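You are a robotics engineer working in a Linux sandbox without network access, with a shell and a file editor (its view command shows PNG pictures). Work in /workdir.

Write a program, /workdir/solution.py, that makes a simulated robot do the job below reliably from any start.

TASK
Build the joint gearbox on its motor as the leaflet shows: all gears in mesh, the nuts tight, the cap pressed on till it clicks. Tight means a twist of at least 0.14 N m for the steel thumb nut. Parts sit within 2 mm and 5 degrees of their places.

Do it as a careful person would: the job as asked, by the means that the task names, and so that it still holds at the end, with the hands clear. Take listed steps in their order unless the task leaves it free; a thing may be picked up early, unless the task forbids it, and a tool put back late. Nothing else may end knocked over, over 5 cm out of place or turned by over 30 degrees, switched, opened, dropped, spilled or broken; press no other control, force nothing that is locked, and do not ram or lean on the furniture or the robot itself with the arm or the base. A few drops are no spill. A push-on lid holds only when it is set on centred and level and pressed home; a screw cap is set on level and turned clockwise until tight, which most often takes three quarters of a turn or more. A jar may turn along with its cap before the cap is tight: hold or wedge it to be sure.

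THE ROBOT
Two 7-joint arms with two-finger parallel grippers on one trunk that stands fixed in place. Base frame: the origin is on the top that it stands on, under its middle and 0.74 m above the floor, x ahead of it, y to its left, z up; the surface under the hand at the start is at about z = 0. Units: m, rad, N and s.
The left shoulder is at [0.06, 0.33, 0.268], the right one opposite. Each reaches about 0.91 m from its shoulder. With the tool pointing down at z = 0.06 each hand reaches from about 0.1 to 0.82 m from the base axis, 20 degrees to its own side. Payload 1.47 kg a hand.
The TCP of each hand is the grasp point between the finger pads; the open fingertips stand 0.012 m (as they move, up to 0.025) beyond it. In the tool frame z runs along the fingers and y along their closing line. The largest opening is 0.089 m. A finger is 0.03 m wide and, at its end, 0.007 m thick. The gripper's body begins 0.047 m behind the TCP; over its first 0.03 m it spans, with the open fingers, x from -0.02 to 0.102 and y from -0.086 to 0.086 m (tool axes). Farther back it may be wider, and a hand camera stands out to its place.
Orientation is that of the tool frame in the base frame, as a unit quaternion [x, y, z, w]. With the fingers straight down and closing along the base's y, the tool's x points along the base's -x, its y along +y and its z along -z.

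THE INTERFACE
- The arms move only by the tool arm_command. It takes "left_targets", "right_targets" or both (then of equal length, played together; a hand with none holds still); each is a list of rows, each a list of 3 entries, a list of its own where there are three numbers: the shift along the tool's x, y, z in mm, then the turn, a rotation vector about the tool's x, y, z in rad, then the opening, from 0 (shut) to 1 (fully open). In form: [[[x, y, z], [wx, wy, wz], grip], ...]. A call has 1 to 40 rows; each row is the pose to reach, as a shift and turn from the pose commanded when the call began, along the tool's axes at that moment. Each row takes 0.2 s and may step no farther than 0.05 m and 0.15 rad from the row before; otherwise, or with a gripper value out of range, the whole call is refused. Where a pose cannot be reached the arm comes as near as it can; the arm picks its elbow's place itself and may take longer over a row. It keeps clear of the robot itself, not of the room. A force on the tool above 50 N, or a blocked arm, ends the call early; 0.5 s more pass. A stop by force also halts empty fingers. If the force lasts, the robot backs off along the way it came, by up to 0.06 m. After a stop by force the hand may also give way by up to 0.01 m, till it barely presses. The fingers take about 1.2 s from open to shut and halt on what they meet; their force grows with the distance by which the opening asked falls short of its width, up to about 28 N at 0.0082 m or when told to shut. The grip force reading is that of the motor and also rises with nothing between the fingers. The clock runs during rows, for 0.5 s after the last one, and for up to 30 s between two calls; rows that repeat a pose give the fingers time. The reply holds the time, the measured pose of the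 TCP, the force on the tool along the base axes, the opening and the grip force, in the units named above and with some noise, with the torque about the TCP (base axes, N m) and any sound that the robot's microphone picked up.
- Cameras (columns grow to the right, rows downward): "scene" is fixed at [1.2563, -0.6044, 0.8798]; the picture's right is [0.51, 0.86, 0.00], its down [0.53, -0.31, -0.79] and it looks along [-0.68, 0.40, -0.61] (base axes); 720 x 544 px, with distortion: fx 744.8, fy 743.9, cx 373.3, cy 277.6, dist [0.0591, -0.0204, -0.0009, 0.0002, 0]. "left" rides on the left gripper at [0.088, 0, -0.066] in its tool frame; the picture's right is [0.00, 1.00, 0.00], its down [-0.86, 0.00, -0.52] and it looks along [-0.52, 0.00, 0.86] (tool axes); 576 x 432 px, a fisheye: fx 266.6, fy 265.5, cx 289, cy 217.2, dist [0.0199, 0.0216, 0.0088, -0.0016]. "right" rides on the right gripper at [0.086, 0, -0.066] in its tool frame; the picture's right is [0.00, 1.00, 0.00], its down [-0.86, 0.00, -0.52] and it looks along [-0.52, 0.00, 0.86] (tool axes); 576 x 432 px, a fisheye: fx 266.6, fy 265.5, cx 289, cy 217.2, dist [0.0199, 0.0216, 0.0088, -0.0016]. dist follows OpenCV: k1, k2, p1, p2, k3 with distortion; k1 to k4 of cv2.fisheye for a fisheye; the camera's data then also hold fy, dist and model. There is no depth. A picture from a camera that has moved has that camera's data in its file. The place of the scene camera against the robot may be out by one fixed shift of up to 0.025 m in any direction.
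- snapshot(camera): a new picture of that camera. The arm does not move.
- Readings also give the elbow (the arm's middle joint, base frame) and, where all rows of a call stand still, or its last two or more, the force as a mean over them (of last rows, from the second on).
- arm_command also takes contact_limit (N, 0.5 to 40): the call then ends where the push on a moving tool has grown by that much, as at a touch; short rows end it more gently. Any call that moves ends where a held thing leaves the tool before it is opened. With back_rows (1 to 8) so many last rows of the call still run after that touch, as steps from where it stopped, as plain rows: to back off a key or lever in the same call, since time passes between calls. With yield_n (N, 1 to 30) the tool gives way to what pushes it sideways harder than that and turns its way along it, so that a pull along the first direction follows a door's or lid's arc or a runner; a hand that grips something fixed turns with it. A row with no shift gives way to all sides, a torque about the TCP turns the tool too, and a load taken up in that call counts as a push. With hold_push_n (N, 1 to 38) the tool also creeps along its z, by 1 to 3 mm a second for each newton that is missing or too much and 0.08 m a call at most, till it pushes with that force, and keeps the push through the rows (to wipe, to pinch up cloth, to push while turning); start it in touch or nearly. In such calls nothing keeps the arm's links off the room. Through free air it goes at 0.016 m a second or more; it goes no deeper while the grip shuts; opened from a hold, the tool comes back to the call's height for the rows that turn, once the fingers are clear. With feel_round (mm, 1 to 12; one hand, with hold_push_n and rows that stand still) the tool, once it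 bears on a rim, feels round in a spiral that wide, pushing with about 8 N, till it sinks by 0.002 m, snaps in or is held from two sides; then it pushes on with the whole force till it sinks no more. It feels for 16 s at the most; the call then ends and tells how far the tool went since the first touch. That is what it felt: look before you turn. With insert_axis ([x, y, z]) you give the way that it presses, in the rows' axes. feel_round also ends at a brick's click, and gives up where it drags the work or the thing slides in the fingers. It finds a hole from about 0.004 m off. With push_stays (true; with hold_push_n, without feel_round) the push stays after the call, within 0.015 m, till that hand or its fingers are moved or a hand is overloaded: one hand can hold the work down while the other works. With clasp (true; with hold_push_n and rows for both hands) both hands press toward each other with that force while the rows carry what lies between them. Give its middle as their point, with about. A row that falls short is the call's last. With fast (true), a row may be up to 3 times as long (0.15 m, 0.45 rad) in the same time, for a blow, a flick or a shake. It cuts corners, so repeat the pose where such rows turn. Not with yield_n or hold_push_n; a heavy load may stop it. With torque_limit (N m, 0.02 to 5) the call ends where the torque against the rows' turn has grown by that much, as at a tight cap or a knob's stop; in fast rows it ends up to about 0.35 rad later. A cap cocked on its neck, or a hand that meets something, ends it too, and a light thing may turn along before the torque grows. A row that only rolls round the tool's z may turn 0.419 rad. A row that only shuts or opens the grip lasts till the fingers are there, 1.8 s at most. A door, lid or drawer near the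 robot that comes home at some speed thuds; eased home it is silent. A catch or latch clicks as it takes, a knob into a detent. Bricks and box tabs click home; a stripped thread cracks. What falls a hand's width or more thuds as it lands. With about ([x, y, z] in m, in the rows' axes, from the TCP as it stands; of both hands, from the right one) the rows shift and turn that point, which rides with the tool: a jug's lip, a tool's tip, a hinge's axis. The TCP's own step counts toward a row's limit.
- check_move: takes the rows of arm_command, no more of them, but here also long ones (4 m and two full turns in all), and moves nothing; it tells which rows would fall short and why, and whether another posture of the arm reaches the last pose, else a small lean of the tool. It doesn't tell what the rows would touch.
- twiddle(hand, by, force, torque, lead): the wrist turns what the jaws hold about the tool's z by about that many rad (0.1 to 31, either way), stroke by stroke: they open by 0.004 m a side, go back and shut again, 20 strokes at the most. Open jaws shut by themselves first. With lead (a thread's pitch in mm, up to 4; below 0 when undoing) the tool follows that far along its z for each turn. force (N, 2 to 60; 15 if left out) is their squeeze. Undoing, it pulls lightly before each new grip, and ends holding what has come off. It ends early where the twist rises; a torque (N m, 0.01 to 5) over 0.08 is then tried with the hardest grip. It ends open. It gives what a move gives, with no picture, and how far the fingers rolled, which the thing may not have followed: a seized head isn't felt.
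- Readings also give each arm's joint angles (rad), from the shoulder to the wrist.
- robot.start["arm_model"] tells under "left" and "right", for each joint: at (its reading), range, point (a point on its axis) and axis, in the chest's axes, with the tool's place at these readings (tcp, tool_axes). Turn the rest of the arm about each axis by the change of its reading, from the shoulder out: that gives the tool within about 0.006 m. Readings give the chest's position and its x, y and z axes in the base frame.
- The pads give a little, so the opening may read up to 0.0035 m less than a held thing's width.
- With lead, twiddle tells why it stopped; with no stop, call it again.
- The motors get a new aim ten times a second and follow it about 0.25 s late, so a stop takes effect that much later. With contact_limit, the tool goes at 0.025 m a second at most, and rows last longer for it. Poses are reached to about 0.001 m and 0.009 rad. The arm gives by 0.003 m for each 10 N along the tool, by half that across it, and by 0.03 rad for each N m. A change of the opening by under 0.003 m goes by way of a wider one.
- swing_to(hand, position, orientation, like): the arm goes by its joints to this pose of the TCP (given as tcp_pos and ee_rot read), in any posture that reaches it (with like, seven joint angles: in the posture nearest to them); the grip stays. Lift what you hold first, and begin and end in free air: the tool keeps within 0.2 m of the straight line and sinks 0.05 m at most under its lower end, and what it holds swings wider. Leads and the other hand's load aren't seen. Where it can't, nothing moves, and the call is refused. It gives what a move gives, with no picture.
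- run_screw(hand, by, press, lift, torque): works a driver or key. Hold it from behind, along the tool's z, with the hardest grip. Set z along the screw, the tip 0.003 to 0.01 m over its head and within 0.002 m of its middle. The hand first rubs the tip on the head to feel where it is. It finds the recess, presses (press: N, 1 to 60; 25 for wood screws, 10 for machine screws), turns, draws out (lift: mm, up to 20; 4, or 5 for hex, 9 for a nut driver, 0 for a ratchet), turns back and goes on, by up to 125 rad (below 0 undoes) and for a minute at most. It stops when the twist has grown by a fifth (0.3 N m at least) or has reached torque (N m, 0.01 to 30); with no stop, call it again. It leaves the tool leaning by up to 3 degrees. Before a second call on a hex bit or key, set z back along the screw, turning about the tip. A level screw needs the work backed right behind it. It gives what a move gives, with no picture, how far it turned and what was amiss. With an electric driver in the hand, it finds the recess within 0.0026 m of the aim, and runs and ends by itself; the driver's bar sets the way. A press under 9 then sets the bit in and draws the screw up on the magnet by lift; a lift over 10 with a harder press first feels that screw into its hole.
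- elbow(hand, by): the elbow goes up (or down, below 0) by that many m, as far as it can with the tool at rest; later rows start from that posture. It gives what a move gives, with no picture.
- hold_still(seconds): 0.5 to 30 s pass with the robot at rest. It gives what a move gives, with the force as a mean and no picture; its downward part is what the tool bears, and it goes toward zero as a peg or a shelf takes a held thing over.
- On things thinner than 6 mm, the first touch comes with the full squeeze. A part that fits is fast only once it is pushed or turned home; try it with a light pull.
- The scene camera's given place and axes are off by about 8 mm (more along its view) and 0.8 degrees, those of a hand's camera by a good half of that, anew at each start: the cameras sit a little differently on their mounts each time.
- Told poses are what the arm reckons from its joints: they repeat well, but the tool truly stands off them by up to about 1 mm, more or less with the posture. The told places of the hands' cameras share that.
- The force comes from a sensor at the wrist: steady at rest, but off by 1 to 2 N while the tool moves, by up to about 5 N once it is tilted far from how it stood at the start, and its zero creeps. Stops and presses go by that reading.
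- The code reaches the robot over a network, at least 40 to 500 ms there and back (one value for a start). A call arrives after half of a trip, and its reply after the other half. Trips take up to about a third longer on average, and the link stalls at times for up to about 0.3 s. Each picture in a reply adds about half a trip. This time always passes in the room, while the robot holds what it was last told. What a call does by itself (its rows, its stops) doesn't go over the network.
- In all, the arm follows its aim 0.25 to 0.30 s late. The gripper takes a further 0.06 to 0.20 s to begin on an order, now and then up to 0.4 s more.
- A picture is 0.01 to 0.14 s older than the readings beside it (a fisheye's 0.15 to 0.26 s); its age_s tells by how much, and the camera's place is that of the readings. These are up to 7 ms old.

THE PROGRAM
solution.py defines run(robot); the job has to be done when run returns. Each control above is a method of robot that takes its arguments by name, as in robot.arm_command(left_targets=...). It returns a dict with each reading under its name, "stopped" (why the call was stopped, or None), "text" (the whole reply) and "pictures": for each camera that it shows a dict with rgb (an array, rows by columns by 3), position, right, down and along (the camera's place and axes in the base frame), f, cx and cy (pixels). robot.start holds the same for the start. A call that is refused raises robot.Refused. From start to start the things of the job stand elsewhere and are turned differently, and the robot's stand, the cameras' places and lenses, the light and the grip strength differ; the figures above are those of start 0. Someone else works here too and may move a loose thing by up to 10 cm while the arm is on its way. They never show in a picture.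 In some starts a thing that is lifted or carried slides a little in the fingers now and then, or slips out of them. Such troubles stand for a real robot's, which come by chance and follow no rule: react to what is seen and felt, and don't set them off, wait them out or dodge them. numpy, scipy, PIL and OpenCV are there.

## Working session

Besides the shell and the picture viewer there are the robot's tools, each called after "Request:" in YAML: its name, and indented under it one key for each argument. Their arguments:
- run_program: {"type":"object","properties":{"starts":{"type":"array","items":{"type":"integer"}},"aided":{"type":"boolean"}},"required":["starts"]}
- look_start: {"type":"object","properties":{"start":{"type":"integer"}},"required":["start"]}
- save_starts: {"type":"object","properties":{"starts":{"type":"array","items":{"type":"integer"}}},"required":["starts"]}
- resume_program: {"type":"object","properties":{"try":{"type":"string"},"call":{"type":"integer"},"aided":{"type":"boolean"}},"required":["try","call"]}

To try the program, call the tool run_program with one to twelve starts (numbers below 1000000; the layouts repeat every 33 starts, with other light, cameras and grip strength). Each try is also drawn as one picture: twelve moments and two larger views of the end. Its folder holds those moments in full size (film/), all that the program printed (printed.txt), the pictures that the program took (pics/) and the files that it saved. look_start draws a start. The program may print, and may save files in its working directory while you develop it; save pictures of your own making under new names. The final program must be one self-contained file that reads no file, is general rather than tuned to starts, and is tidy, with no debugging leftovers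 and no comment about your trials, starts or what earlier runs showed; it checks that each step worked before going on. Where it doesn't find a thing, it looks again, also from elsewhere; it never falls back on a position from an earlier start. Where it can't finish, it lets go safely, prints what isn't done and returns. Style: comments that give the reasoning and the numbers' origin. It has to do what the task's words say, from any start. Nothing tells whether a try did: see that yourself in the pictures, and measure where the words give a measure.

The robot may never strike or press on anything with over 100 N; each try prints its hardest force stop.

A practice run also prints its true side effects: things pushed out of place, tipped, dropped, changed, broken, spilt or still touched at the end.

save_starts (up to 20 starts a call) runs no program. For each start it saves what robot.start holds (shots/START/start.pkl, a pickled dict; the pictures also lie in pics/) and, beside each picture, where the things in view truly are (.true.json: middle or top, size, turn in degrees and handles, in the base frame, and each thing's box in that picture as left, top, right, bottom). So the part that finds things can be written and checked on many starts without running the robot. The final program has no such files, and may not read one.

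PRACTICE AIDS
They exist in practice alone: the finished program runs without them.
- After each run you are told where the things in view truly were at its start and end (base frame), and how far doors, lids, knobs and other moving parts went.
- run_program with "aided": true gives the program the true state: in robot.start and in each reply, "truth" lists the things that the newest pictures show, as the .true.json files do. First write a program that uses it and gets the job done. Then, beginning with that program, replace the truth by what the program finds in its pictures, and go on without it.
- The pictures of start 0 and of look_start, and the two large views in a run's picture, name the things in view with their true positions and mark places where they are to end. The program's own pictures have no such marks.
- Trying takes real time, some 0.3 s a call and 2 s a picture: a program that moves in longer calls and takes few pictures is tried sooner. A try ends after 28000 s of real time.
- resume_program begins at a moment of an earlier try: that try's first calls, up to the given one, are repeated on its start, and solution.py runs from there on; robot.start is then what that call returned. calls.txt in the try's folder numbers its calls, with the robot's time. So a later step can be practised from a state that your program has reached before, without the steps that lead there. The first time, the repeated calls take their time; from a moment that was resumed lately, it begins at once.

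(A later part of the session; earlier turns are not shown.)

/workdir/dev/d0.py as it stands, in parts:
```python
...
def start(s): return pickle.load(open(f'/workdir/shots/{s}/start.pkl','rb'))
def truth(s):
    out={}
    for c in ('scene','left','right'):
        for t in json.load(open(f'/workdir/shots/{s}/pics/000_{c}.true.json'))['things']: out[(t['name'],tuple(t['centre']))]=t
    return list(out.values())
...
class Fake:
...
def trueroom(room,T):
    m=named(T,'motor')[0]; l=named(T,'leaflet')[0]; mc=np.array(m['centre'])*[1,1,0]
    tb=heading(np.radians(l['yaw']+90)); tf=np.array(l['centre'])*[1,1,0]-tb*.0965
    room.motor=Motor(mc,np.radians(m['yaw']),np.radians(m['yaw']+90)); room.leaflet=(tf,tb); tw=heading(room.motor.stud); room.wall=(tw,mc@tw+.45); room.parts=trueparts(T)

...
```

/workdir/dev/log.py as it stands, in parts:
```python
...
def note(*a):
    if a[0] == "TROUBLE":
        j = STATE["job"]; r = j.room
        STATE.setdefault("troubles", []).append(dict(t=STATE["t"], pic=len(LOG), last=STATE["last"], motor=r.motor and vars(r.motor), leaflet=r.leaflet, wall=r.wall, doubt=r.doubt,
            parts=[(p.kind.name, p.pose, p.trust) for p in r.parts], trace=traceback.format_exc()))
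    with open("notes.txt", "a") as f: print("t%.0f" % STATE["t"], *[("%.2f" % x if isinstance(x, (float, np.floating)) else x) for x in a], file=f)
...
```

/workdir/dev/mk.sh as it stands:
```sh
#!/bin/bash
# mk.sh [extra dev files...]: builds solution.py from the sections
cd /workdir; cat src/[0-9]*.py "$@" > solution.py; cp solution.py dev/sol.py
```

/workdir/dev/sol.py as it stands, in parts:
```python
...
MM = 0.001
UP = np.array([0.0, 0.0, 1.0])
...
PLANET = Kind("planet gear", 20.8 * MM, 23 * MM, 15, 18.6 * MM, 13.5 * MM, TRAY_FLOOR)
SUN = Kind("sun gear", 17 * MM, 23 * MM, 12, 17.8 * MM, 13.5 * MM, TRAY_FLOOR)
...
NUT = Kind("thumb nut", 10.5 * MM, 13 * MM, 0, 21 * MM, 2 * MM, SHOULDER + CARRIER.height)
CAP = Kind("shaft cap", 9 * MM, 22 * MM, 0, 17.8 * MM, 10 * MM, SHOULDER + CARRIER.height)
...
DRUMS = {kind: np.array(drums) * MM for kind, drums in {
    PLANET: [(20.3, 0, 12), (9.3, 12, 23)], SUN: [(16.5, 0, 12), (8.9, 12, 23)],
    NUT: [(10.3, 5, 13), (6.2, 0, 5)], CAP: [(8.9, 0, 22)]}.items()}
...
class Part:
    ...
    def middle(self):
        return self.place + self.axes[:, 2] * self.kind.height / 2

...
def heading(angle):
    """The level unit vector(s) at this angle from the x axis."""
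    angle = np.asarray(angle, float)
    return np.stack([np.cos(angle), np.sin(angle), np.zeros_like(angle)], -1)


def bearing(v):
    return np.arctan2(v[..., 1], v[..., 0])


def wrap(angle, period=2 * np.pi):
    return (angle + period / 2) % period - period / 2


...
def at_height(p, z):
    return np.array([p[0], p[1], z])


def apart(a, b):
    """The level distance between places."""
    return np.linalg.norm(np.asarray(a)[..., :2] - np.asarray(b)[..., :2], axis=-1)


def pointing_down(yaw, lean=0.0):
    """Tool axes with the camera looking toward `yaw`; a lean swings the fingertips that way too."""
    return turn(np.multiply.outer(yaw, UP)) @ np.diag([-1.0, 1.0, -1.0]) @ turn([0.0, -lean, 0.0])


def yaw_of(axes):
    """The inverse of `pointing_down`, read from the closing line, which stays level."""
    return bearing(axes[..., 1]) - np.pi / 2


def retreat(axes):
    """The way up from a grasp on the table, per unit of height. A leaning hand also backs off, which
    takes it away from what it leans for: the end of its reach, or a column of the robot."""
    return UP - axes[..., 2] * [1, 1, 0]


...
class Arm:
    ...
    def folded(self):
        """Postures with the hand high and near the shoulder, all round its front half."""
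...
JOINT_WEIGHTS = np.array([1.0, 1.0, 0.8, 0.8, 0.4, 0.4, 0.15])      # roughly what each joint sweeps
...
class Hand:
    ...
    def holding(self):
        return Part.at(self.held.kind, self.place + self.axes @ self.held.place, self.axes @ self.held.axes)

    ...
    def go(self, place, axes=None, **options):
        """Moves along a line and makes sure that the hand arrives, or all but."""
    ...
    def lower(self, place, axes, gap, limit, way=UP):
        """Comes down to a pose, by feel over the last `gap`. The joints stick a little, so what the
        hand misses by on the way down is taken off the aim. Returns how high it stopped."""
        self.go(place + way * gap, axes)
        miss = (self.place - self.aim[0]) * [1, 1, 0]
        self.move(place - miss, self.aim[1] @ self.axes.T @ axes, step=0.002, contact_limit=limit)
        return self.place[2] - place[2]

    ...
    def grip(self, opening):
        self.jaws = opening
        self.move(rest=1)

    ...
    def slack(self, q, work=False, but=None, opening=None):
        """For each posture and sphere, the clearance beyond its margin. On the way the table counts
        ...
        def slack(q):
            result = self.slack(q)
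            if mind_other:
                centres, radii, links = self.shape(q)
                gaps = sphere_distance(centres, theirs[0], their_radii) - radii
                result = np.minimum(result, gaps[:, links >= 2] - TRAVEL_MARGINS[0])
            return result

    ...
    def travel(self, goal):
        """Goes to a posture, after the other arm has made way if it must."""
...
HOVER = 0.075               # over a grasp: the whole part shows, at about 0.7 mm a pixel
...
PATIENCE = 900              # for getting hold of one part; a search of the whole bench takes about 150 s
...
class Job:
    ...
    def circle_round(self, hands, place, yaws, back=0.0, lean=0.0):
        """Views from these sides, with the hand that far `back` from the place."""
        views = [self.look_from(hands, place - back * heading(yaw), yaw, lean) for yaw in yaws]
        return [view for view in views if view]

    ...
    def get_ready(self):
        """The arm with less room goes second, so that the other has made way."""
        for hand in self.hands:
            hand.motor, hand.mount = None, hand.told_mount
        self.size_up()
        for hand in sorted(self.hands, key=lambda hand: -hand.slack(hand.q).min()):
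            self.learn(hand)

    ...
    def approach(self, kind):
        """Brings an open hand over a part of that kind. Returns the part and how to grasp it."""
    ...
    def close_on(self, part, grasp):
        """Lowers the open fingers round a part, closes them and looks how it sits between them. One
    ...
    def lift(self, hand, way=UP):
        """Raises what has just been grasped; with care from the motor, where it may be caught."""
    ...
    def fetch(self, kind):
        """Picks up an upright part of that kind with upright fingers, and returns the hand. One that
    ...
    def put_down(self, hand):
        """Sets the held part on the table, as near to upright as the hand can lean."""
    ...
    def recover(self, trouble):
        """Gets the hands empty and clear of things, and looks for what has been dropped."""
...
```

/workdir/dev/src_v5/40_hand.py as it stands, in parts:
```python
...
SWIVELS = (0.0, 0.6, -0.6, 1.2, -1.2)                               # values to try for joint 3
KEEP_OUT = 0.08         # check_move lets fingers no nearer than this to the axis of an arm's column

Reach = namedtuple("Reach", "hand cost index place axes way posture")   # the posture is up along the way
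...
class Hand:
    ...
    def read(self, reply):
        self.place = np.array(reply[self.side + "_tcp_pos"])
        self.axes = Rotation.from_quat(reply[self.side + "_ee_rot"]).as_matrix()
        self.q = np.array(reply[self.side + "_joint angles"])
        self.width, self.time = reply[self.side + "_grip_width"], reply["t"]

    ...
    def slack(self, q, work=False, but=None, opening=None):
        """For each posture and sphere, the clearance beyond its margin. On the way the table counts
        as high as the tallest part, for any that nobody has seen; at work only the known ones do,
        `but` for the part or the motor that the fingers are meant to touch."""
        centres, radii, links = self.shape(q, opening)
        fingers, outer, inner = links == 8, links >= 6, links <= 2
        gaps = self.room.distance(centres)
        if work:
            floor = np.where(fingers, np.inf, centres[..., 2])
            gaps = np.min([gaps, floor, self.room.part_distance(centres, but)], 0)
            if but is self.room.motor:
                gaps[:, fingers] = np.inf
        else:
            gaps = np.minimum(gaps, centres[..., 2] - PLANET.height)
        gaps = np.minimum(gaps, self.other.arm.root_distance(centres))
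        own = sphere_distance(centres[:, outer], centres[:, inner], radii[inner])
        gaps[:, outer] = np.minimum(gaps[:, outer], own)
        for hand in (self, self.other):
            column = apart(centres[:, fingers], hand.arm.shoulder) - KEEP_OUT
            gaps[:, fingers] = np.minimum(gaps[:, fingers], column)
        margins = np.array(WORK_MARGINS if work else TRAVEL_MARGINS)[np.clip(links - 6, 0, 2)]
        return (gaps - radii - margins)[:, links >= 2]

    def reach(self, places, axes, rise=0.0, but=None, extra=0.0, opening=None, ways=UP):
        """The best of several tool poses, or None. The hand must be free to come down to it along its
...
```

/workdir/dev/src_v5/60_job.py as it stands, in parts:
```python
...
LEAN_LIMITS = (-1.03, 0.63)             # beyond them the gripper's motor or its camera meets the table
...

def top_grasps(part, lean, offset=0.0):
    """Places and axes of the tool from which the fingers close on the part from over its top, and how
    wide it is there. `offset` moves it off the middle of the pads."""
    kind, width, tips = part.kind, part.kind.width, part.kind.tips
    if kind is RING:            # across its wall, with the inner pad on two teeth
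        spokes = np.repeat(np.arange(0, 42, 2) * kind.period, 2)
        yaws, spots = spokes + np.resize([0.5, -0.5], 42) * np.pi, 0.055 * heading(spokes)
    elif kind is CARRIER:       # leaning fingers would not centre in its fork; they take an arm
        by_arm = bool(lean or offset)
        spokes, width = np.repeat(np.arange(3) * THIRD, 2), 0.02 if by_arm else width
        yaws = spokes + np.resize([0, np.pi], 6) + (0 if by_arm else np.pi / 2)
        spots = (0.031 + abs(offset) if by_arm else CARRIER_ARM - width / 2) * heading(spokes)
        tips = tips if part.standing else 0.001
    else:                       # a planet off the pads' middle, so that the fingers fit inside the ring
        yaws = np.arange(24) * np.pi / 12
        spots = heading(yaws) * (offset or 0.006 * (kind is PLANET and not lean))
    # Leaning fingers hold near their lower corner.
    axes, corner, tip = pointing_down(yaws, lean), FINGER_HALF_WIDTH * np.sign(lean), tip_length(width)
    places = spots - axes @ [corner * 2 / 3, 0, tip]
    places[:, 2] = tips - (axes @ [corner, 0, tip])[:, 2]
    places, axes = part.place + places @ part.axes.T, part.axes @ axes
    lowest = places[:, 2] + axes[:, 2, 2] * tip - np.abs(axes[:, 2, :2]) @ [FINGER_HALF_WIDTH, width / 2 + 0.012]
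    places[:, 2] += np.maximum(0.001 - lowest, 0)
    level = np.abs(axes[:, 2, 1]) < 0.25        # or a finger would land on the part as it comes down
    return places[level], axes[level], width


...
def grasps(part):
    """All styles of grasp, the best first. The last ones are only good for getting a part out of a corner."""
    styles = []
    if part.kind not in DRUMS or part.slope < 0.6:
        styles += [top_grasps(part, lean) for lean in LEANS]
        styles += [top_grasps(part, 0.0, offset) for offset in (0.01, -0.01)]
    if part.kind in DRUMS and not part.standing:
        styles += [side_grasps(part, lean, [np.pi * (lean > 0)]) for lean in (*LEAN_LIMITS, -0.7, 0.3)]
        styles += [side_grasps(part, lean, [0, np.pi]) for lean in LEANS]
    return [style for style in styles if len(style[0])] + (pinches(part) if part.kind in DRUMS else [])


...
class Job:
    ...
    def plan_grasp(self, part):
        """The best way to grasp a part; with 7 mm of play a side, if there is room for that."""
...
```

Request:
run_program:
  starts: [14]
  aided: true

```text
start 14: the program ran to its end; ended at 159 s after 194 calls; force stops 0; side effects: none; picture: runs/040_start14/film.png
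truly, at the start (base frame, m): ring gear middle [0.321, 0.318, 0.009], turned 89.0 degrees; planet gear middle [0.437, 0.307, 0.012], turned 158.0 degrees; planet gear middle [0.296, 0.491, 0.012], turned 32.0 degrees; planet gear middle [0.256, 0.131, 0.012], turned 69.0 degrees; sun gear middle [0.149, 0.161, 0.012], turned 134.0 degrees; carrier plate middle [0.301, -0.037, 0.017], turned -97.0 degrees; steel thumb nut middle [0.417, 0.251, 0.007], turned 159.0 degrees; steel thumb nut middle [0.297, -0.163, 0.007], turned 97.0 degrees; steel thumb nut middle [0.19, 0.097, 0.007], turned -61.0 degrees; shaft cap middle [0.176, -0.158, 0.011], turned -88.0 degrees; joint motor middle [0.38, 0.12, 0.047], turned -90.0 degrees; gearbox leaflet middle [0.611, 0.238, 0.133], turned -94.0 degrees; round wooden block middle [0.294, -0.036, 0.007], turned 161.0 degrees
truly, at the end (base frame, m): ring gear middle [0.321, 0.318, 0.009], turned 89.0 degrees; planet gear middle [0.437, 0.307, 0.012], turned 158.0 degrees; planet gear middle [0.296, 0.491, 0.012], turned 32.0 degrees; planet gear middle [0.256, 0.131, 0.012], turned 69.0 degrees; sun gear middle [0.149, 0.161, 0.012], turned 134.0 degrees; carrier plate middle [0.301, -0.037, 0.017], turned -97.0 degrees; steel thumb nut middle [0.417, 0.251, 0.007], turned 159.0 degrees; steel thumb nut middle [0.297, -0.163, 0.007], turned 97.0 degrees; steel thumb nut middle [0.19, 0.097, 0.007], turned -61.0 degrees; shaft cap middle [0.176, -0.158, 0.011], turned -88.0 degrees; joint motor middle [0.38, 0.12, 0.047], turned -90.0 degrees; round wooden block middle [0.294, -0.036, 0.007], turned 161.0 degrees; gearbox leaflet middle [0.611, 0.238, 0.133], turned -94.0 degrees
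opening 0.019 least r: radial hub/low, 0.13 off hub/low [0.091 0.085 0.093 0.087]
opening 0.033 least r: radial hub/low, 0.13 off hub/low [0.09  0.085 0.093 0.087]
opening 0.047 least r: radial hub/low, 0.13 off hub/low [0.088 0.082 0.091 0.085]
opening 0.06 least r: radial hub/low, 0.13 off hub/low [0.085 0.08  0.09  0.085]
opening 0.075 least r: radial hub/low, 0.13 off hub/low [0.08  0.077 0.085 0.083]
opening 0.0888 least r: radial hub/low, 0.13 off hub/low [0.071 0.071 0.079 0.077]
0.092 down  [-0.42  -0.331 -0.631]
shut 0.0192 [-0.12  -0.231 -0.331] None [-0.4, 0.6, -0.1] []
up  [ 0.278 -0.678 -0.131]
0.084 down  [-0.071 -0.269 -0.431]
shut 0.0184 [ 4.429 -1.069 -0.231] None [3.4, -0.7, 0.2] []
up  [ 0.126 -0.516 -0.631]
0.077 down  [-0.279 -0.252 -0.031]
shut 0.02 [12.121 -1.952  0.369] None [10.1, -2.0, 0.6] []
up  [-0.082 -0.699 -0.631]
```

```bash
cd /workdir; python - <<'E'
def sub(f,a,b):
    s=open(f).read(); assert s.count(a)==1,(f,a); open(f,'w').write(s.replace(a,b))
sub('src/40_hand.py','''KEEP_OUT = 0.08         # check_move lets fingers no nearer than this to the axis of an arm's column
''','''KEEP_OUT = (0.024, 0.035), (0.073, 0.08)    # heights, and how near check_move lets fingers to a column's axis there
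''')
sub('src/40_hand.py','''        for hand in (self, self.other):
            column = apart(centres[:, fingers], hand.arm.shoulder) - KEEP_OUT
            gaps[:, fingers] = np.minimum(gaps[:, fingers], column)
''','''        column = np.minimum(*(apart(centres[:, fingers], hand.arm.shoulder) for hand in (self, self.other)))
        gaps[:, fingers] = np.minimum(gaps[:, fingers], column - np.interp(centres[:, fingers, 2], *KEEP_OUT))
''')
sub('src/60_job.py','''def top_grasps(part, lean, offset=0.0):
    """Places and axes of the tool from which the fingers close on the part from over its top, and how
    wide it is there. `offset` moves it off the middle of the pads."""
    kind, width, tips = part.kind, part.kind.width, part.kind.tips
''','''def top_grasps(part, lean, offset=0.0, low=False):
    """Places and axes of the tool from which the fingers close on the part from over its top, and how
    wide it is there. `offset` moves it off the middle of the pads. `low` takes it by its widest drum,
    from just over the table, where the fingers are let nearest to the robot's columns."""
    kind = part.kind
    width, tips = (2 * DRUMS[kind][0, 0], 0.001) if low else (kind.width, kind.tips)
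''')
sub('src/60_job.py','''    if part.kind in DRUMS and not part.standing:
        styles +=''','''    if part.kind in DRUMS and part.standing:
        styles += [top_grasps(part, LEAN_LIMITS[0], low=True)]
    elif part.kind in DRUMS:
        styles +=''')
E
dev/mk.sh; cd dev; cat > col.py <<'E'
from d0 import *
sol.note=lambda *a:None
d=start(15); T=truth(15)
job=Job(Fake(d)); trueroom(job.room,T); job.room.parts=[]; job.room.doubt=.003
sh=job.hands[0].arm.shoulder
G=sol.grasps; sol.pinches=lambda p:[]
for kind in (PLANET,SUN,NUT,CAP):
  for ang in (-49,-90,-7):
    row=[]
    for r in (.082,.085,.088,.091,.094,.097,.10,.105):
        p=Part(kind,at_height(sh,0)+r*heading(np.radians(ang))); job.room.parts=[p]
        g=job.plan_grasp(p)
        row.append('%.3f:%s'%(r,g and (g.style,g.reach.hand.side[0],round(g.opening*1000))))
    print(kind.name,ang,*row,flush=True)
E
OMP_NUM_THREADS=1 timeout 500 python col.py
```

```text
planet gear -49 0.082:None 0.085:(7, 'r', 55) 0.088:(7, 'r', 55) 0.091:(7, 'r', 55) 0.094:(3, 'r', 33) 0.097:(3, 'r', 33) 0.100:(2, 'l', 33) 0.105:(2, 'r', 33)
planet gear -90 0.082:None 0.085:None 0.088:None 0.091:(7, 'l', 55) 0.094:(7, 'l', 55) 0.097:(2, 'l', 33) 0.100:(2, 'l', 33) 0.105:(2, 'r', 33)
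planet gear -7 0.082:None 0.085:(7, 'l', 55) 0.088:(7, 'r', 55) 0.091:(7, 'r', 55) 0.094:(7, 'r', 55) 0.097:(3, 'r', 33) 0.100:(2, 'l', 33) 0.105:(2, 'l', 33)
sun gear -49 0.082:None 0.085:(7, 'r', 47) 0.088:(7, 'r', 47) 0.091:(7, 'r', 47) 0.094:(3, 'r', 32) 0.097:(3, 'r', 32) 0.100:(2, 'l', 32) 0.105:(2, 'r', 32)
sun gear -90 0.082:None 0.085:None 0.088:None 0.091:(7, 'l', 47) 0.094:(7, 'l', 47) 0.097:(2, 'l', 32) 0.100:(2, 'l', 32) 0.105:(2, 'r', 32)
sun gear -7 0.082:None 0.085:None 0.088:(7, 'r', 47) 0.091:(7, 'r', 47) 0.094:(7, 'r', 47) 0.097:(3, 'r', 32) 0.100:(2, 'l', 32) 0.105:(2, 'l', 32)
thumb nut -49 0.082:None 0.085:None 0.088:(3, 'r', 35) 0.091:(3, 'r', 35) 0.094:(2, 'l', 35) 0.097:(2, 'r', 35) 0.100:(2, 'r', 35) 0.105:(2, 'r', 35)
thumb nut -90 0.082:None 0.085:None 0.088:None 0.091:(2, 'l', 35) 0.094:(2, 'l', 35) 0.097:(2, 'r', 35) 0.100:(2, 'r', 35) 0.105:(2, 'r', 35)
thumb nut -7 0.082:None 0.085:None 0.088:(7, 'r', 35) 0.091:(3, 'r', 35) 0.094:(2, 'l', 35) 0.097:(2, 'r', 35) 0.100:(2, 'r', 35) 0.105:(2, 'r', 35)
shaft cap -49 0.082:None 0.085:None 0.088:(7, 'r', 32) 0.091:(7, 'r', 32) 0.094:(3, 'r', 32) 0.097:(2, 'l', 32) 0.100:(2, 'l', 32) 0.105:(2, 'r', 32)
shaft cap -90 0.082:None 0.085:None 0.088:None 0.091:(7, 'l', 32) 0.094:(2, 'l', 32) 0.097:(2, 'l', 32) 0.100:(2, 'l', 32) 0.105:(2, 'r', 32)
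shaft cap -7 0.082:None 0.085:None 0.088:(7, 'r', 32) 0.091:(7, 'r', 32) 0.094:(3, 'l', 32) 0.097:(2, 'l', 32) 0.100:(2, 'l', 32) 0.105:(2, 'r', 32)
```

```bash
cd /workdir; cat > dev/col3.py <<'E'


def _run(robot):
    job = Job(robot); job.get_ready()
    key = round(job.room.motor.middle[0], 2), round(job.room.motor.middle[1], 2)
    CASES = {(0.28, 0.03): [(PLANET, 0, .092, -49)], (0.38, 0.12): [(SUN, 0, .089, -30), (CAP, 0, .092, -55)],
             (0.33, 0.17): [(PLANET, 0, .090, -70), (NUT, 0, .091, -40)]}
    for kind, side, r, ang in CASES.get(key, [(PLANET, 1, .091, 35), (NUT, 1, .095, 60)]):
        sh = at_height(job.hands[side].arm.shoulder, 0); out = heading(np.radians(ang)); target = sh + r * out
        G = globals()["grasps"]
        globals()["grasps"] = lambda part: [top_grasps(part, LEAN_LIMITS[0], low=True)]
        far = Part(kind, sh + 0.135 * out)
        R = pointing_down(np.array([bearing(out)]), LEAN_LIMITS[0])
        pl, ax, w = top_grasps(far, LEAN_LIMITS[0], low=True); i = np.abs(wrap(yaw_of(ax) - bearing(out))).argmin()
        ok = [h for h in job.hands if h.reach(pl[[i]], ax[[i]], HOVER, far, opening=w + .014, ways=retreat(ax[[i]]))]
        both = job.hands; job.hands = ok
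        part, grasp = job.approach(kind); job.hands = both
        globals()["grasps"] = G
        hand = grasp.reach.hand
        job.close_on(part, grasp); job.room.parts.remove(part); job.lift(hand, grasp.reach.way)
        place = target - R[0] @ hand.held.place; way = retreat(R[0])
        reach = hand.reach((place + 0.03 * out)[None], R, 0.06, ways=way[None])
        hand.travel(reach.posture)
        hand.lower(place - UP * 0.001, R[0], 0.03, limit=4, way=way)
        print("set", kind.name, "at", hand.holding().place, "wanted", target)
        hand.held = None; hand.grip(hand.width + 0.008); hand.go(hand.aim[0] + way * 0.07, step=0.012)
        job.tumbled.add(kind); job.room.parts.append(Part(kind, target + [0.004, 0.003, 0], trust=2 + 10 * kind.radius))
        hand.travel(hand.folded[np.argmin(np.linalg.norm((hand.folded - hand.q) * JOINT_WEIGHTS, axis=1) + 9 * (hand.slack(hand.folded).min(1) < 0))])
        note("TEST BEGINS", kind.name)
        job.step_began = job.time - PATIENCE + 240
        try:
            hand = job.fetch(kind)
            print("fetched", kind.name, "from", job.lifted_at, "spots", job.used_spots)
            job.put_down(hand)
        except Trouble as e:
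            print("FAILED", kind.name, e); job.recover(e)
E
dev/mk.sh dev/log.py dev/col3.py; python -c "import solution"
```

```text
(no output)
```

Request:
run_program:
  starts: [15,14,26,0]
  aided: true

```text
start 15: the program crashed; ended at 84 s after 47 calls; force stops 0; side effects: none; picture: runs/041_start15/film.png
truly, at the start (base frame, m): ring gear middle [0.435, 0.145, 0.009], turned -46.0 degrees; planet gear middle [0.48, 0.416, 0.012], turned 163.0 degrees; planet gear middle [0.179, 0.225, 0.012], turned -7.0 degrees; planet gear middle [0.53, 0.267, 0.012], turned -141.0 degrees; sun gear middle [0.398, 0.443, 0.012], turned 44.0 degrees; carrier plate middle [0.234, -0.158, 0.017], turned -134.0 degrees; steel thumb nut middle [0.127, 0.014, 0.007], turned 110.0 degrees; steel thumb nut middle [0.027, -0.101, 0.007], turned 86.0 degrees; steel thumb nut middle [0.164, -0.248, 0.007], turned 172.0 degrees; shaft cap middle [0.228, -0.059, 0.011], turned 79.0 degrees; gearbox leaflet middle [0.571, -0.063, 0.133], turned -151.0 degrees; joint motor middle [0.283, 0.028, 0.047], turned -135.0 degrees; round wooden block middle [0.229, -0.154, 0.007], turned 124.0 degrees
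truly, at the end (base frame, m): ring gear middle [0.435, 0.145, 0.009], turned -46.0 degrees; planet gear middle [0.48, 0.416, 0.012], turned 163.0 degrees; planet gear middle [0.179, 0.225, 0.012], turned -7.0 degrees; planet gear middle [0.53, 0.267, 0.012], turned -141.0 degrees; sun gear middle [0.398, 0.443, 0.012], turned 44.0 degrees; carrier plate middle [0.234, -0.158, 0.017], turned -134.0 degrees; steel thumb nut middle [0.127, 0.014, 0.007], turned 110.0 degrees; steel thumb nut middle [0.027, -0.101, 0.007], turned 86.0 degrees; steel thumb nut middle [0.164, -0.248, 0.007], turned 172.0 degrees; shaft cap middle [0.228, -0.059, 0.011], turned 79.0 degrees; joint motor middle [0.283, 0.028, 0.047], turned -135.0 degrees; round wooden block middle [0.229, -0.154, 0.007], turned 124.0 degrees; gearbox leaflet middle [0.571, -0.063, 0.133], turned -151.0 degrees
Traceback (most recent call last):
  File "solution.py", line 2141, in run
    try: _run(Spy(robot))
         ~~~~^^^^^^^^^^^^
  File "solution.py", line 2161, in _run
    part, grasp = job.approach(kind); job.hands = both
                  ~~~~~~~~~~~~^^^^^^
  File "solution.py", line 1683, in approach
    if self.overdue:
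       ^^^^^^^^^^^^
  File "solution.py", line 1482, in overdue
    return self.time > self.step_began + PATIENCE
           ^^^^^^^^^
  File "solution.py", line 1478, in time
    return max(hand.time for hand in self.hands)
ValueError: max() iterable argument is empty

start 14: the program crashed; ended at 77 s after 46 calls; force stops 0; side effects: none; picture: runs/041_start14/film.png
truly, at the start (base frame, m): ring gear middle [0.321, 0.318, 0.009], turned 89.0 degrees; planet gear middle [0.437, 0.307, 0.012], turned 158.0 degrees; planet gear middle [0.296, 0.491, 0.012], turned 32.0 degrees; planet gear middle [0.256, 0.131, 0.012], turned 69.0 degrees; sun gear middle [0.149, 0.161, 0.012], turned 134.0 degrees; carrier plate middle [0.301, -0.037, 0.017], turned -97.0 degrees; steel thumb nut middle [0.417, 0.251, 0.007], turned 159.0 degrees; steel thumb nut middle [0.297, -0.163, 0.007], turned 97.0 degrees; steel thumb nut middle [0.19, 0.097, 0.007], turned -61.0 degrees; shaft cap middle [0.176, -0.158, 0.011], turned -88.0 degrees; joint motor middle [0.38, 0.12, 0.047], turned -90.0 degrees; gearbox leaflet middle [0.611, 0.238, 0.133], turned -94.0 degrees; round wooden block middle [0.294, -0.036, 0.007], turned 161.0 degrees
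truly, at the end (base frame, m): ring gear middle [0.321, 0.318, 0.009], turned 89.0 degrees; planet gear middle [0.437, 0.307, 0.012], turned 158.0 degrees; planet gear middle [0.296, 0.491, 0.012], turned 32.0 degrees; planet gear middle [0.256, 0.131, 0.012], turned 69.0 degrees; sun gear middle [0.149, 0.161, 0.012], turned 134.0 degrees; carrier plate middle [0.301, -0.037, 0.017], turned -97.0 degrees; steel thumb nut middle [0.417, 0.251, 0.007], turned 159.0 degrees; steel thumb nut middle [0.297, -0.163, 0.007], turned 97.0 degrees; steel thumb nut middle [0.19, 0.097, 0.007], turned -61.0 degrees; shaft cap middle [0.176, -0.158, 0.011], turned -88.0 degrees; joint motor middle [0.38, 0.12, 0.047], turned -90.0 degrees; gearbox leaflet middle [0.611, 0.238, 0.133], turned -94.0 degrees; round wooden block middle [0.294, -0.036, 0.007], turned 161.0 degrees
Traceback (most recent call last):
  File "solution.py", line 2141, in run
    try: _run(Spy(robot))
         ~~~~^^^^^^^^^^^^
  File "solution.py", line 2161, in _run
    part, grasp = job.approach(kind); job.hands = both
                  ~~~~~~~~~~~~^^^^^^
  File "solution.py", line 1683, in approach
    if self.overdue:
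       ^^^^^^^^^^^^
  File "solution.py", line 1482, in overdue
    return self.time > self.step_began + PATIENCE
           ^^^^^^^^^
  File "solution.py", line 1478, in time
    return max(hand.time for hand in self.hands)
ValueError: max() iterable argument is empty

start 26: the program crashed; ended at 108 s after 69 calls; force stops 0; side effects: planet1 is still touched; picture: runs/041_start26/film.png
truly, at the start (base frame, m): ring gear middle [0.359, 0.391, 0.009], turned -172.0 degrees; planet gear middle [0.159, 0.332, 0.012], turned 31.0 degrees; planet gear middle [0.187, 0.204, 0.012], turned -26.0 degrees; planet gear middle [0.203, 0.11, 0.012], turned 88.0 degrees; sun gear middle [0.202, 0.466, 0.012], turned -58.0 degrees; carrier plate middle [0.333, -0.054, 0.017], turned -74.0 degrees; steel thumb nut middle [0.113, 0.118, 0.007], turned 168.0 degrees; steel thumb nut middle [0.424, 0.041, 0.007], turned -22.0 degrees; steel thumb nut middle [0.205, -0.2, 0.007], turned 32.0 degrees; shaft cap middle [0.269, 0.046, 0.011], turned 151.0 degrees; gearbox leaflet middle [0.608, 0.117, 0.133], turned -85.0 degrees; joint motor middle [0.33, 0.17, 0.047], turned -90.0 degrees; round wooden block middle [0.326, -0.056, 0.007], turned -176.0 degrees
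truly, at the end (base frame, m): ring gear middle [0.359, 0.391, 0.009], turned -172.0 degrees; planet gear middle [0.159, 0.332, 0.012], turned 31.0 degrees; planet gear middle [0.173, 0.163, 0.062], turned -26.0 degrees; planet gear middle [0.203, 0.11, 0.012], turned 88.0 degrees; sun gear middle [0.202, 0.466, 0.012], turned -58.0 degrees; carrier plate middle [0.333, -0.054, 0.017], turned -74.0 degrees; steel thumb nut middle [0.113, 0.118, 0.007], turned 168.0 degrees; steel thumb nut middle [0.424, 0.041, 0.007], turned -22.0 degrees; steel thumb nut middle [0.205, -0.2, 0.007], turned 32.0 degrees; shaft cap middle [0.269, 0.046, 0.011], turned 151.0 degrees; joint motor middle [0.33, 0.17, 0.047], turned -90.0 degrees; round wooden block middle [0.326, -0.056, 0.007], turned -176.0 degrees; gearbox leaflet middle [0.608, 0.117, 0.133], turned -85.0 degrees
Traceback (most recent call last):
  File "solution.py", line 2141, in run
    try: _run(Spy(robot))
         ~~~~^^^^^^^^^^^^
  File "solution.py", line 2167, in _run
    hand.travel(reach.posture)
                ^^^^^^^^^^^^^
AttributeError: 'NoneType' object has no attribute 'posture'

start 0: the program crashed; ended at 76 s after 48 calls; force stops 0; side effects: none; picture: runs/041_start0/film.png
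truly, at the start (base frame, m): ring gear middle [0.192, 0.06, 0.009], turned 19.0 degrees; planet gear middle [0.207, -0.22, 0.012], turned -96.0 degrees; planet gear middle [0.275, -0.174, 0.012], turned 0.0 degrees; planet gear middle [0.5, -0.108, 0.012], turned -27.0 degrees; sun gear middle [0.376, -0.124, 0.012], turned -125.0 degrees; carrier plate middle [0.594, 0.153, 0.017], turned 5.0 degrees; steel thumb nut middle [0.739, -0.086, 0.007], turned 159.0 degrees; steel thumb nut middle [0.682, -0.043, 0.007], turned -137.0 degrees; steel thumb nut middle [0.612, -0.093, 0.007], turned 81.0 degrees; shaft cap middle [0.574, -0.02, 0.011], turned -105.0 degrees; joint motor middle [0.43, 0.03, 0.047], turned 0.0 degrees; gearbox leaflet middle [0.432, 0.339, 0.133], turned -5.0 degrees; round wooden block middle [0.595, 0.146, 0.007], turned -97.0 degrees
truly, at the end (base frame, m): ring gear middle [0.192, 0.06, 0.009], turned 19.0 degrees; planet gear middle [0.207, -0.22, 0.012], turned -96.0 degrees; planet gear middle [0.275, -0.174, 0.012], turned 0.0 degrees; planet gear middle [0.5, -0.108, 0.012], turned -27.0 degrees; sun gear middle [0.376, -0.124, 0.012], turned -125.0 degrees; carrier plate middle [0.594, 0.153, 0.017], turned 5.0 degrees; steel thumb nut middle [0.739, -0.086, 0.007], turned 159.0 degrees; steel thumb nut middle [0.682, -0.043, 0.007], turned -137.0 degrees; steel thumb nut middle [0.612, -0.093, 0.007], turned 81.0 degrees; shaft cap middle [0.574, -0.02, 0.011], turned -105.0 degrees; joint motor middle [0.43, 0.03, 0.047], turned 0.0 degrees; round wooden block middle [0.595, 0.146, 0.007], turned -97.0 degrees; gearbox leaflet middle [0.432, 0.339, 0.133], turned -5.0 degrees
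Traceback (most recent call last):
  File "solution.py", line 2141, in run
    try: _run(Spy(robot))
         ~~~~^^^^^^^^^^^^
  File "solution.py", line 2161, in _run
    part, grasp = job.approach(kind); job.hands = both
                  ~~~~~~~~~~~~^^^^^^
  File "solution.py", line 1683, in approach
    if self.overdue:
       ^^^^^^^^^^^^
  File "solution.py", line 1482, in overdue
    return self.time > self.step_began + PATIENCE
           ^^^^^^^^^
  File "solution.py", line 1478, in time
    return max(hand.time for hand in self.hands)
ValueError: max() iterable argument is empty
```

```bash
cd /workdir; cat > dev/col3.py <<'E'


def _run(robot):
    job = Job(robot); job.get_ready()
    key = round(job.room.motor.middle[0], 2), round(job.room.motor.middle[1], 2)
    CASES = {(0.28, 0.03): [(PLANET, 0, .092, -49)], (0.38, 0.12): [(SUN, 0, .089, -30), (CAP, 0, .092, -55)],
             (0.33, 0.17): [(PLANET, 0, .090, -70), (NUT, 0, .091, -40)]}
    G = globals()["grasps"]; low = lambda part: [top_grasps(part, LEAN_LIMITS[0], low=True)]
    for kind, side, r, ang in CASES.get(key, [(PLANET, 1, .091, 35), (NUT, 1, .095, 60)]):
        sh = at_height(job.hands[side].arm.shoulder, 0)
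        globals()["grasps"] = low
        for d in (0, 10, -10, 20, -20, 30, -30, 45, -45):
            target = sh + r * heading(np.radians(ang + d)); g = job.plan_grasp(Part(kind, target))
            if g: break
        else:
            print("no target", kind.name); continue
        hand = g.reach.hand; both = job.hands; job.hands = [hand]
        part, grasp = job.approach(kind); job.hands = both
        globals()["grasps"] = G
        job.close_on(part, grasp); job.room.parts.remove(part); job.lift(hand, grasp.reach.way)
        hand.travel(g.reach.posture)
        hand.lower(g.reach.place - UP * 0.001, g.reach.axes, 0.03, limit=4, way=g.reach.way)
        print("set", kind.name, "at", hand.holding().place / MM, "wanted", target / MM, ang + d)
        hand.held = None; hand.grip(hand.width + 0.008); hand.go(hand.aim[0] + g.reach.way * 0.07, step=0.012)
        job.tumbled.add(kind); job.room.parts.append(Part(kind, target + [0.004, 0.003, 0], trust=2 + 10 * kind.radius))
        job.circle_round(job.hands, at_height(target + job.room.motor.middle, 0.5) / 2, bearing(job.room.motor.middle - target) + np.array([2.0]))
        note("TEST BEGINS", kind.name)
        job.step_began = job.time - PATIENCE + 200
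        try:
            hand = job.fetch(kind)
            print("fetched", kind.name, "from", job.lifted_at / MM, "spots", np.array(job.used_spots) / MM)
            job.put_down(hand)
        except Trouble as e:
            print("FAILED", kind.name, e); job.recover(e)
        job.step_began = job.time
E
dev/mk.sh dev/log.py dev/col3.py; python -c "import solution"
```

```text
(no output)
```

Request:
run_program:
  starts: [15,14,26,0]
  aided: true

```text
start 15: the program ran to its end; ended at 319 s after 169 calls; force stops 0; side effects: none; picture: runs/042_start15/film.png
truly, at the start (base frame, m): ring gear middle [0.435, 0.145, 0.009], turned -46.0 degrees; planet gear middle [0.48, 0.416, 0.012], turned 163.0 degrees; planet gear middle [0.179, 0.225, 0.012], turned -7.0 degrees; planet gear middle [0.53, 0.267, 0.012], turned -141.0 degrees; sun gear middle [0.398, 0.443, 0.012], turned 44.0 degrees; carrier plate middle [0.234, -0.158, 0.017], turned -134.0 degrees; steel thumb nut middle [0.127, 0.014, 0.007], turned 110.0 degrees; steel thumb nut middle [0.027, -0.101, 0.007], turned 86.0 degrees; steel thumb nut middle [0.164, -0.248, 0.007], turned 172.0 degrees; shaft cap middle [0.228, -0.059, 0.011], turned 79.0 degrees; gearbox leaflet middle [0.571, -0.063, 0.133], turned -151.0 degrees; joint motor middle [0.283, 0.028, 0.047], turned -135.0 degrees; round wooden block middle [0.229, -0.154, 0.007], turned 124.0 degrees
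truly, at the end (base frame, m): ring gear middle [0.435, 0.145, 0.009], turned -46.0 degrees; planet gear middle [0.48, 0.416, 0.012], turned 163.0 degrees; planet gear middle [0.324, 0.283, 0.012], turned -25.0 degrees; planet gear middle [0.53, 0.267, 0.012], turned -141.0 degrees; sun gear middle [0.398, 0.443, 0.012], turned 44.0 degrees; carrier plate middle [0.234, -0.158, 0.017], turned -134.0 degrees; steel thumb nut middle [0.127, 0.014, 0.007], turned 110.0 degrees; steel thumb nut middle [0.027, -0.101, 0.007], turned 86.0 degrees; steel thumb nut middle [0.164, -0.248, 0.007], turned 172.0 degrees; shaft cap middle [0.228, -0.059, 0.011], turned 79.0 degrees; joint motor middle [0.283, 0.028, 0.047], turned -135.0 degrees; gearbox leaflet middle [0.571, -0.063, 0.133], turned -151.0 degrees
set planet gear at [106.6 252.4   0. ] wanted [107.3 251.2   0. ] -59
fetched planet gear from [261.7 304.7   0. ] spots [[219.3 261.2  11.6]
 [261.2 304.1  11.3]]

start 14: the program ran to its end; ended at 550 s after 256 calls; force stops 0; side effects: none; picture: runs/042_start14/film.png
truly, at the start (base frame, m): ring gear middle [0.321, 0.318, 0.009], turned 89.0 degrees; planet gear middle [0.437, 0.307, 0.012], turned 158.0 degrees; planet gear middle [0.296, 0.491, 0.012], turned 32.0 degrees; planet gear middle [0.256, 0.131, 0.012], turned 69.0 degrees; sun gear middle [0.149, 0.161, 0.012], turned 134.0 degrees; carrier plate middle [0.301, -0.037, 0.017], turned -97.0 degrees; steel thumb nut middle [0.417, 0.251, 0.007], turned 159.0 degrees; steel thumb nut middle [0.297, -0.163, 0.007], turned 97.0 degrees; steel thumb nut middle [0.19, 0.097, 0.007], turned -61.0 degrees; shaft cap middle [0.176, -0.158, 0.011], turned -88.0 degrees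; joint motor middle [0.38, 0.12, 0.047], turned -90.0 degrees; gearbox leaflet middle [0.611, 0.238, 0.133], turned -94.0 degrees; round wooden block middle [0.294, -0.036, 0.007], turned 161.0 degrees
truly, at the end (base frame, m): ring gear middle [0.321, 0.318, 0.009], turned 89.0 degrees; planet gear middle [0.437, 0.307, 0.012], turned 158.0 degrees; planet gear middle [0.296, 0.491, 0.012], turned 32.0 degrees; planet gear middle [0.256, 0.131, 0.012], turned 69.0 degrees; sun gear middle [0.136, 0.286, 0.012], turned 149.0 degrees; carrier plate middle [0.301, -0.037, 0.017], turned -97.0 degrees; steel thumb nut middle [0.417, 0.251, 0.007], turned 159.0 degrees; steel thumb nut middle [0.297, -0.163, 0.007], turned 97.0 degrees; steel thumb nut middle [0.19, 0.097, 0.007], turned -61.0 degrees; shaft cap middle [0.471, -0.149, 0.011], turned -134.0 degrees; round wooden block middle [0.294, -0.036, 0.007], turned 161.0 degrees; joint motor middle [0.38, 0.12, 0.047], turned -90.0 degrees; gearbox leaflet middle [0.611, 0.238, 0.133], turned -94.0 degrees
set sun gear at [136.6 286.1  -0. ] wanted [137.1 285.6   0. ] -30
FAILED sun gear no sun gear was found that could be taken
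set shaft cap at [113.2 254.9   0. ] wanted [112.8 254.7   0. ] -55
fetched shaft cap from [443.1 -92.2   0. ] spots [[441.7 -90.2  11.2]]

start 26: the program ran to its end; ended at 411 s after 231 calls; force stops 0; side effects: none; picture: runs/042_start26/film.png
truly, at the start (base frame, m): ring gear middle [0.359, 0.391, 0.009], turned -172.0 degrees; planet gear middle [0.159, 0.332, 0.012], turned 31.0 degrees; planet gear middle [0.187, 0.204, 0.012], turned -26.0 degrees; planet gear middle [0.203, 0.11, 0.012], turned 88.0 degrees; sun gear middle [0.202, 0.466, 0.012], turned -58.0 degrees; carrier plate middle [0.333, -0.054, 0.017], turned -74.0 degrees; steel thumb nut middle [0.113, 0.118, 0.007], turned 168.0 degrees; steel thumb nut middle [0.424, 0.041, 0.007], turned -22.0 degrees; steel thumb nut middle [0.205, -0.2, 0.007], turned 32.0 degrees; shaft cap middle [0.269, 0.046, 0.011], turned 151.0 degrees; gearbox leaflet middle [0.608, 0.117, 0.133], turned -85.0 degrees; joint motor middle [0.33, 0.17, 0.047], turned -90.0 degrees; round wooden block middle [0.326, -0.056, 0.007], turned -176.0 degrees
truly, at the end (base frame, m): ring gear middle [0.359, 0.391, 0.009], turned -172.0 degrees; planet gear middle [0.159, 0.332, 0.012], turned 31.0 degrees; planet gear middle [0.187, 0.204, 0.012], turned -26.0 degrees; planet gear middle [0.449, -0.07, 0.012], turned 96.0 degrees; sun gear middle [0.202, 0.466, 0.012], turned -58.0 degrees; carrier plate middle [0.333, -0.054, 0.017], turned -74.0 degrees; steel thumb nut middle [0.105, 0.252, 0.007], turned 138.0 degrees; steel thumb nut middle [0.512, 0.469, 0.007], turned 24.0 degrees; steel thumb nut middle [0.205, -0.2, 0.007], turned 32.0 degrees; shaft cap middle [0.269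, 0.046, 0.011], turned 151.0 degrees; joint motor middle [0.33, 0.17, 0.047], turned -90.0 degrees; gearbox leaflet middle [0.608, 0.117, 0.133], turned -85.0 degrees; hurdle post middle [0.35, -0.628, 0.069], turned -90.0 degrees; black lab book middle [0.58, -0.61, 0.007], turned -87.0 degrees
set planet gear at [ 90.5 243.5   0.1] wanted [ 90.7 245.3   0. ] -70
fetched planet gear from [ 449.2 -130.8    0. ] spots [[ 449.2 -130.2   11.7]]
set thumb nut at [104.9 251.9   0.2] wanted [105.4 251.1   0. ] -60
fetched thumb nut from [423.5  40.9   0. ] spots [[ 449.2 -130.2   11.7]
 [ 448.8  -70.5   11.2]]

start 0: the program ran to its end; ended at 386 s after 217 calls; force stops 0; side effects: none; picture: runs/042_start0/film.png
truly, at the start (base frame, m): ring gear middle [0.192, 0.06, 0.009], turned 19.0 degrees; planet gear middle [0.207, -0.22, 0.012], turned -96.0 degrees; planet gear middle [0.275, -0.174, 0.012], turned 0.0 degrees; planet gear middle [0.5, -0.108, 0.012], turned -27.0 degrees; sun gear middle [0.376, -0.124, 0.012], turned -125.0 degrees; carrier plate middle [0.594, 0.153, 0.017], turned 5.0 degrees; steel thumb nut middle [0.739, -0.086, 0.007], turned 159.0 degrees; steel thumb nut middle [0.682, -0.043, 0.007], turned -137.0 degrees; steel thumb nut middle [0.612, -0.093, 0.007], turned 81.0 degrees; shaft cap middle [0.574, -0.02, 0.011], turned -105.0 degrees; joint motor middle [0.43, 0.03, 0.047], turned 0.0 degrees; gearbox leaflet middle [0.432, 0.339, 0.133], turned -5.0 degrees; round wooden block middle [0.595, 0.146, 0.007], turned -97.0 degrees
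truly, at the end (base frame, m): ring gear middle [0.192, 0.06, 0.009], turned 19.0 degrees; planet gear middle [0.219, -0.12, 0.012], turned -126.0 degrees; planet gear middle [0.122, -0.267, 0.012], turned -14.0 degrees; planet gear middle [0.5, -0.108, 0.012], turned -27.0 degrees; sun gear middle [0.376, -0.124, 0.012], turned -125.0 degrees; carrier plate middle [0.594, 0.153, 0.017], turned 5.0 degrees; steel thumb nut middle [0.459, -0.241, 0.007], turned 159.0 degrees; steel thumb nut middle [0.682, -0.043, 0.007], turned -137.0 degrees; steel thumb nut middle [0.074, -0.238, 0.007], turned 53.0 degrees; shaft cap middle [0.574, -0.02, 0.011], turned -105.0 degrees; joint motor middle [0.43, 0.03, 0.047], turned 0.0 degrees; round wooden block middle [0.595, 0.146, 0.007], turned -97.0 degrees
set planet gear at [ 124.4 -267.1    0.1] wanted [ 124.4 -265.7    0. ] 45
fetched planet gear from [ 207.7 -220.9    0. ] spots []
set thumb nut at [  75.8 -237.9   -0.2] wanted [  76.6 -236.4    0. ] 80
fetched thumb nut from [ 520.4 -241.3    0. ] spots [[ 220.  -120.1   11.4]
 [ 520.3 -241.     6.2]]
```

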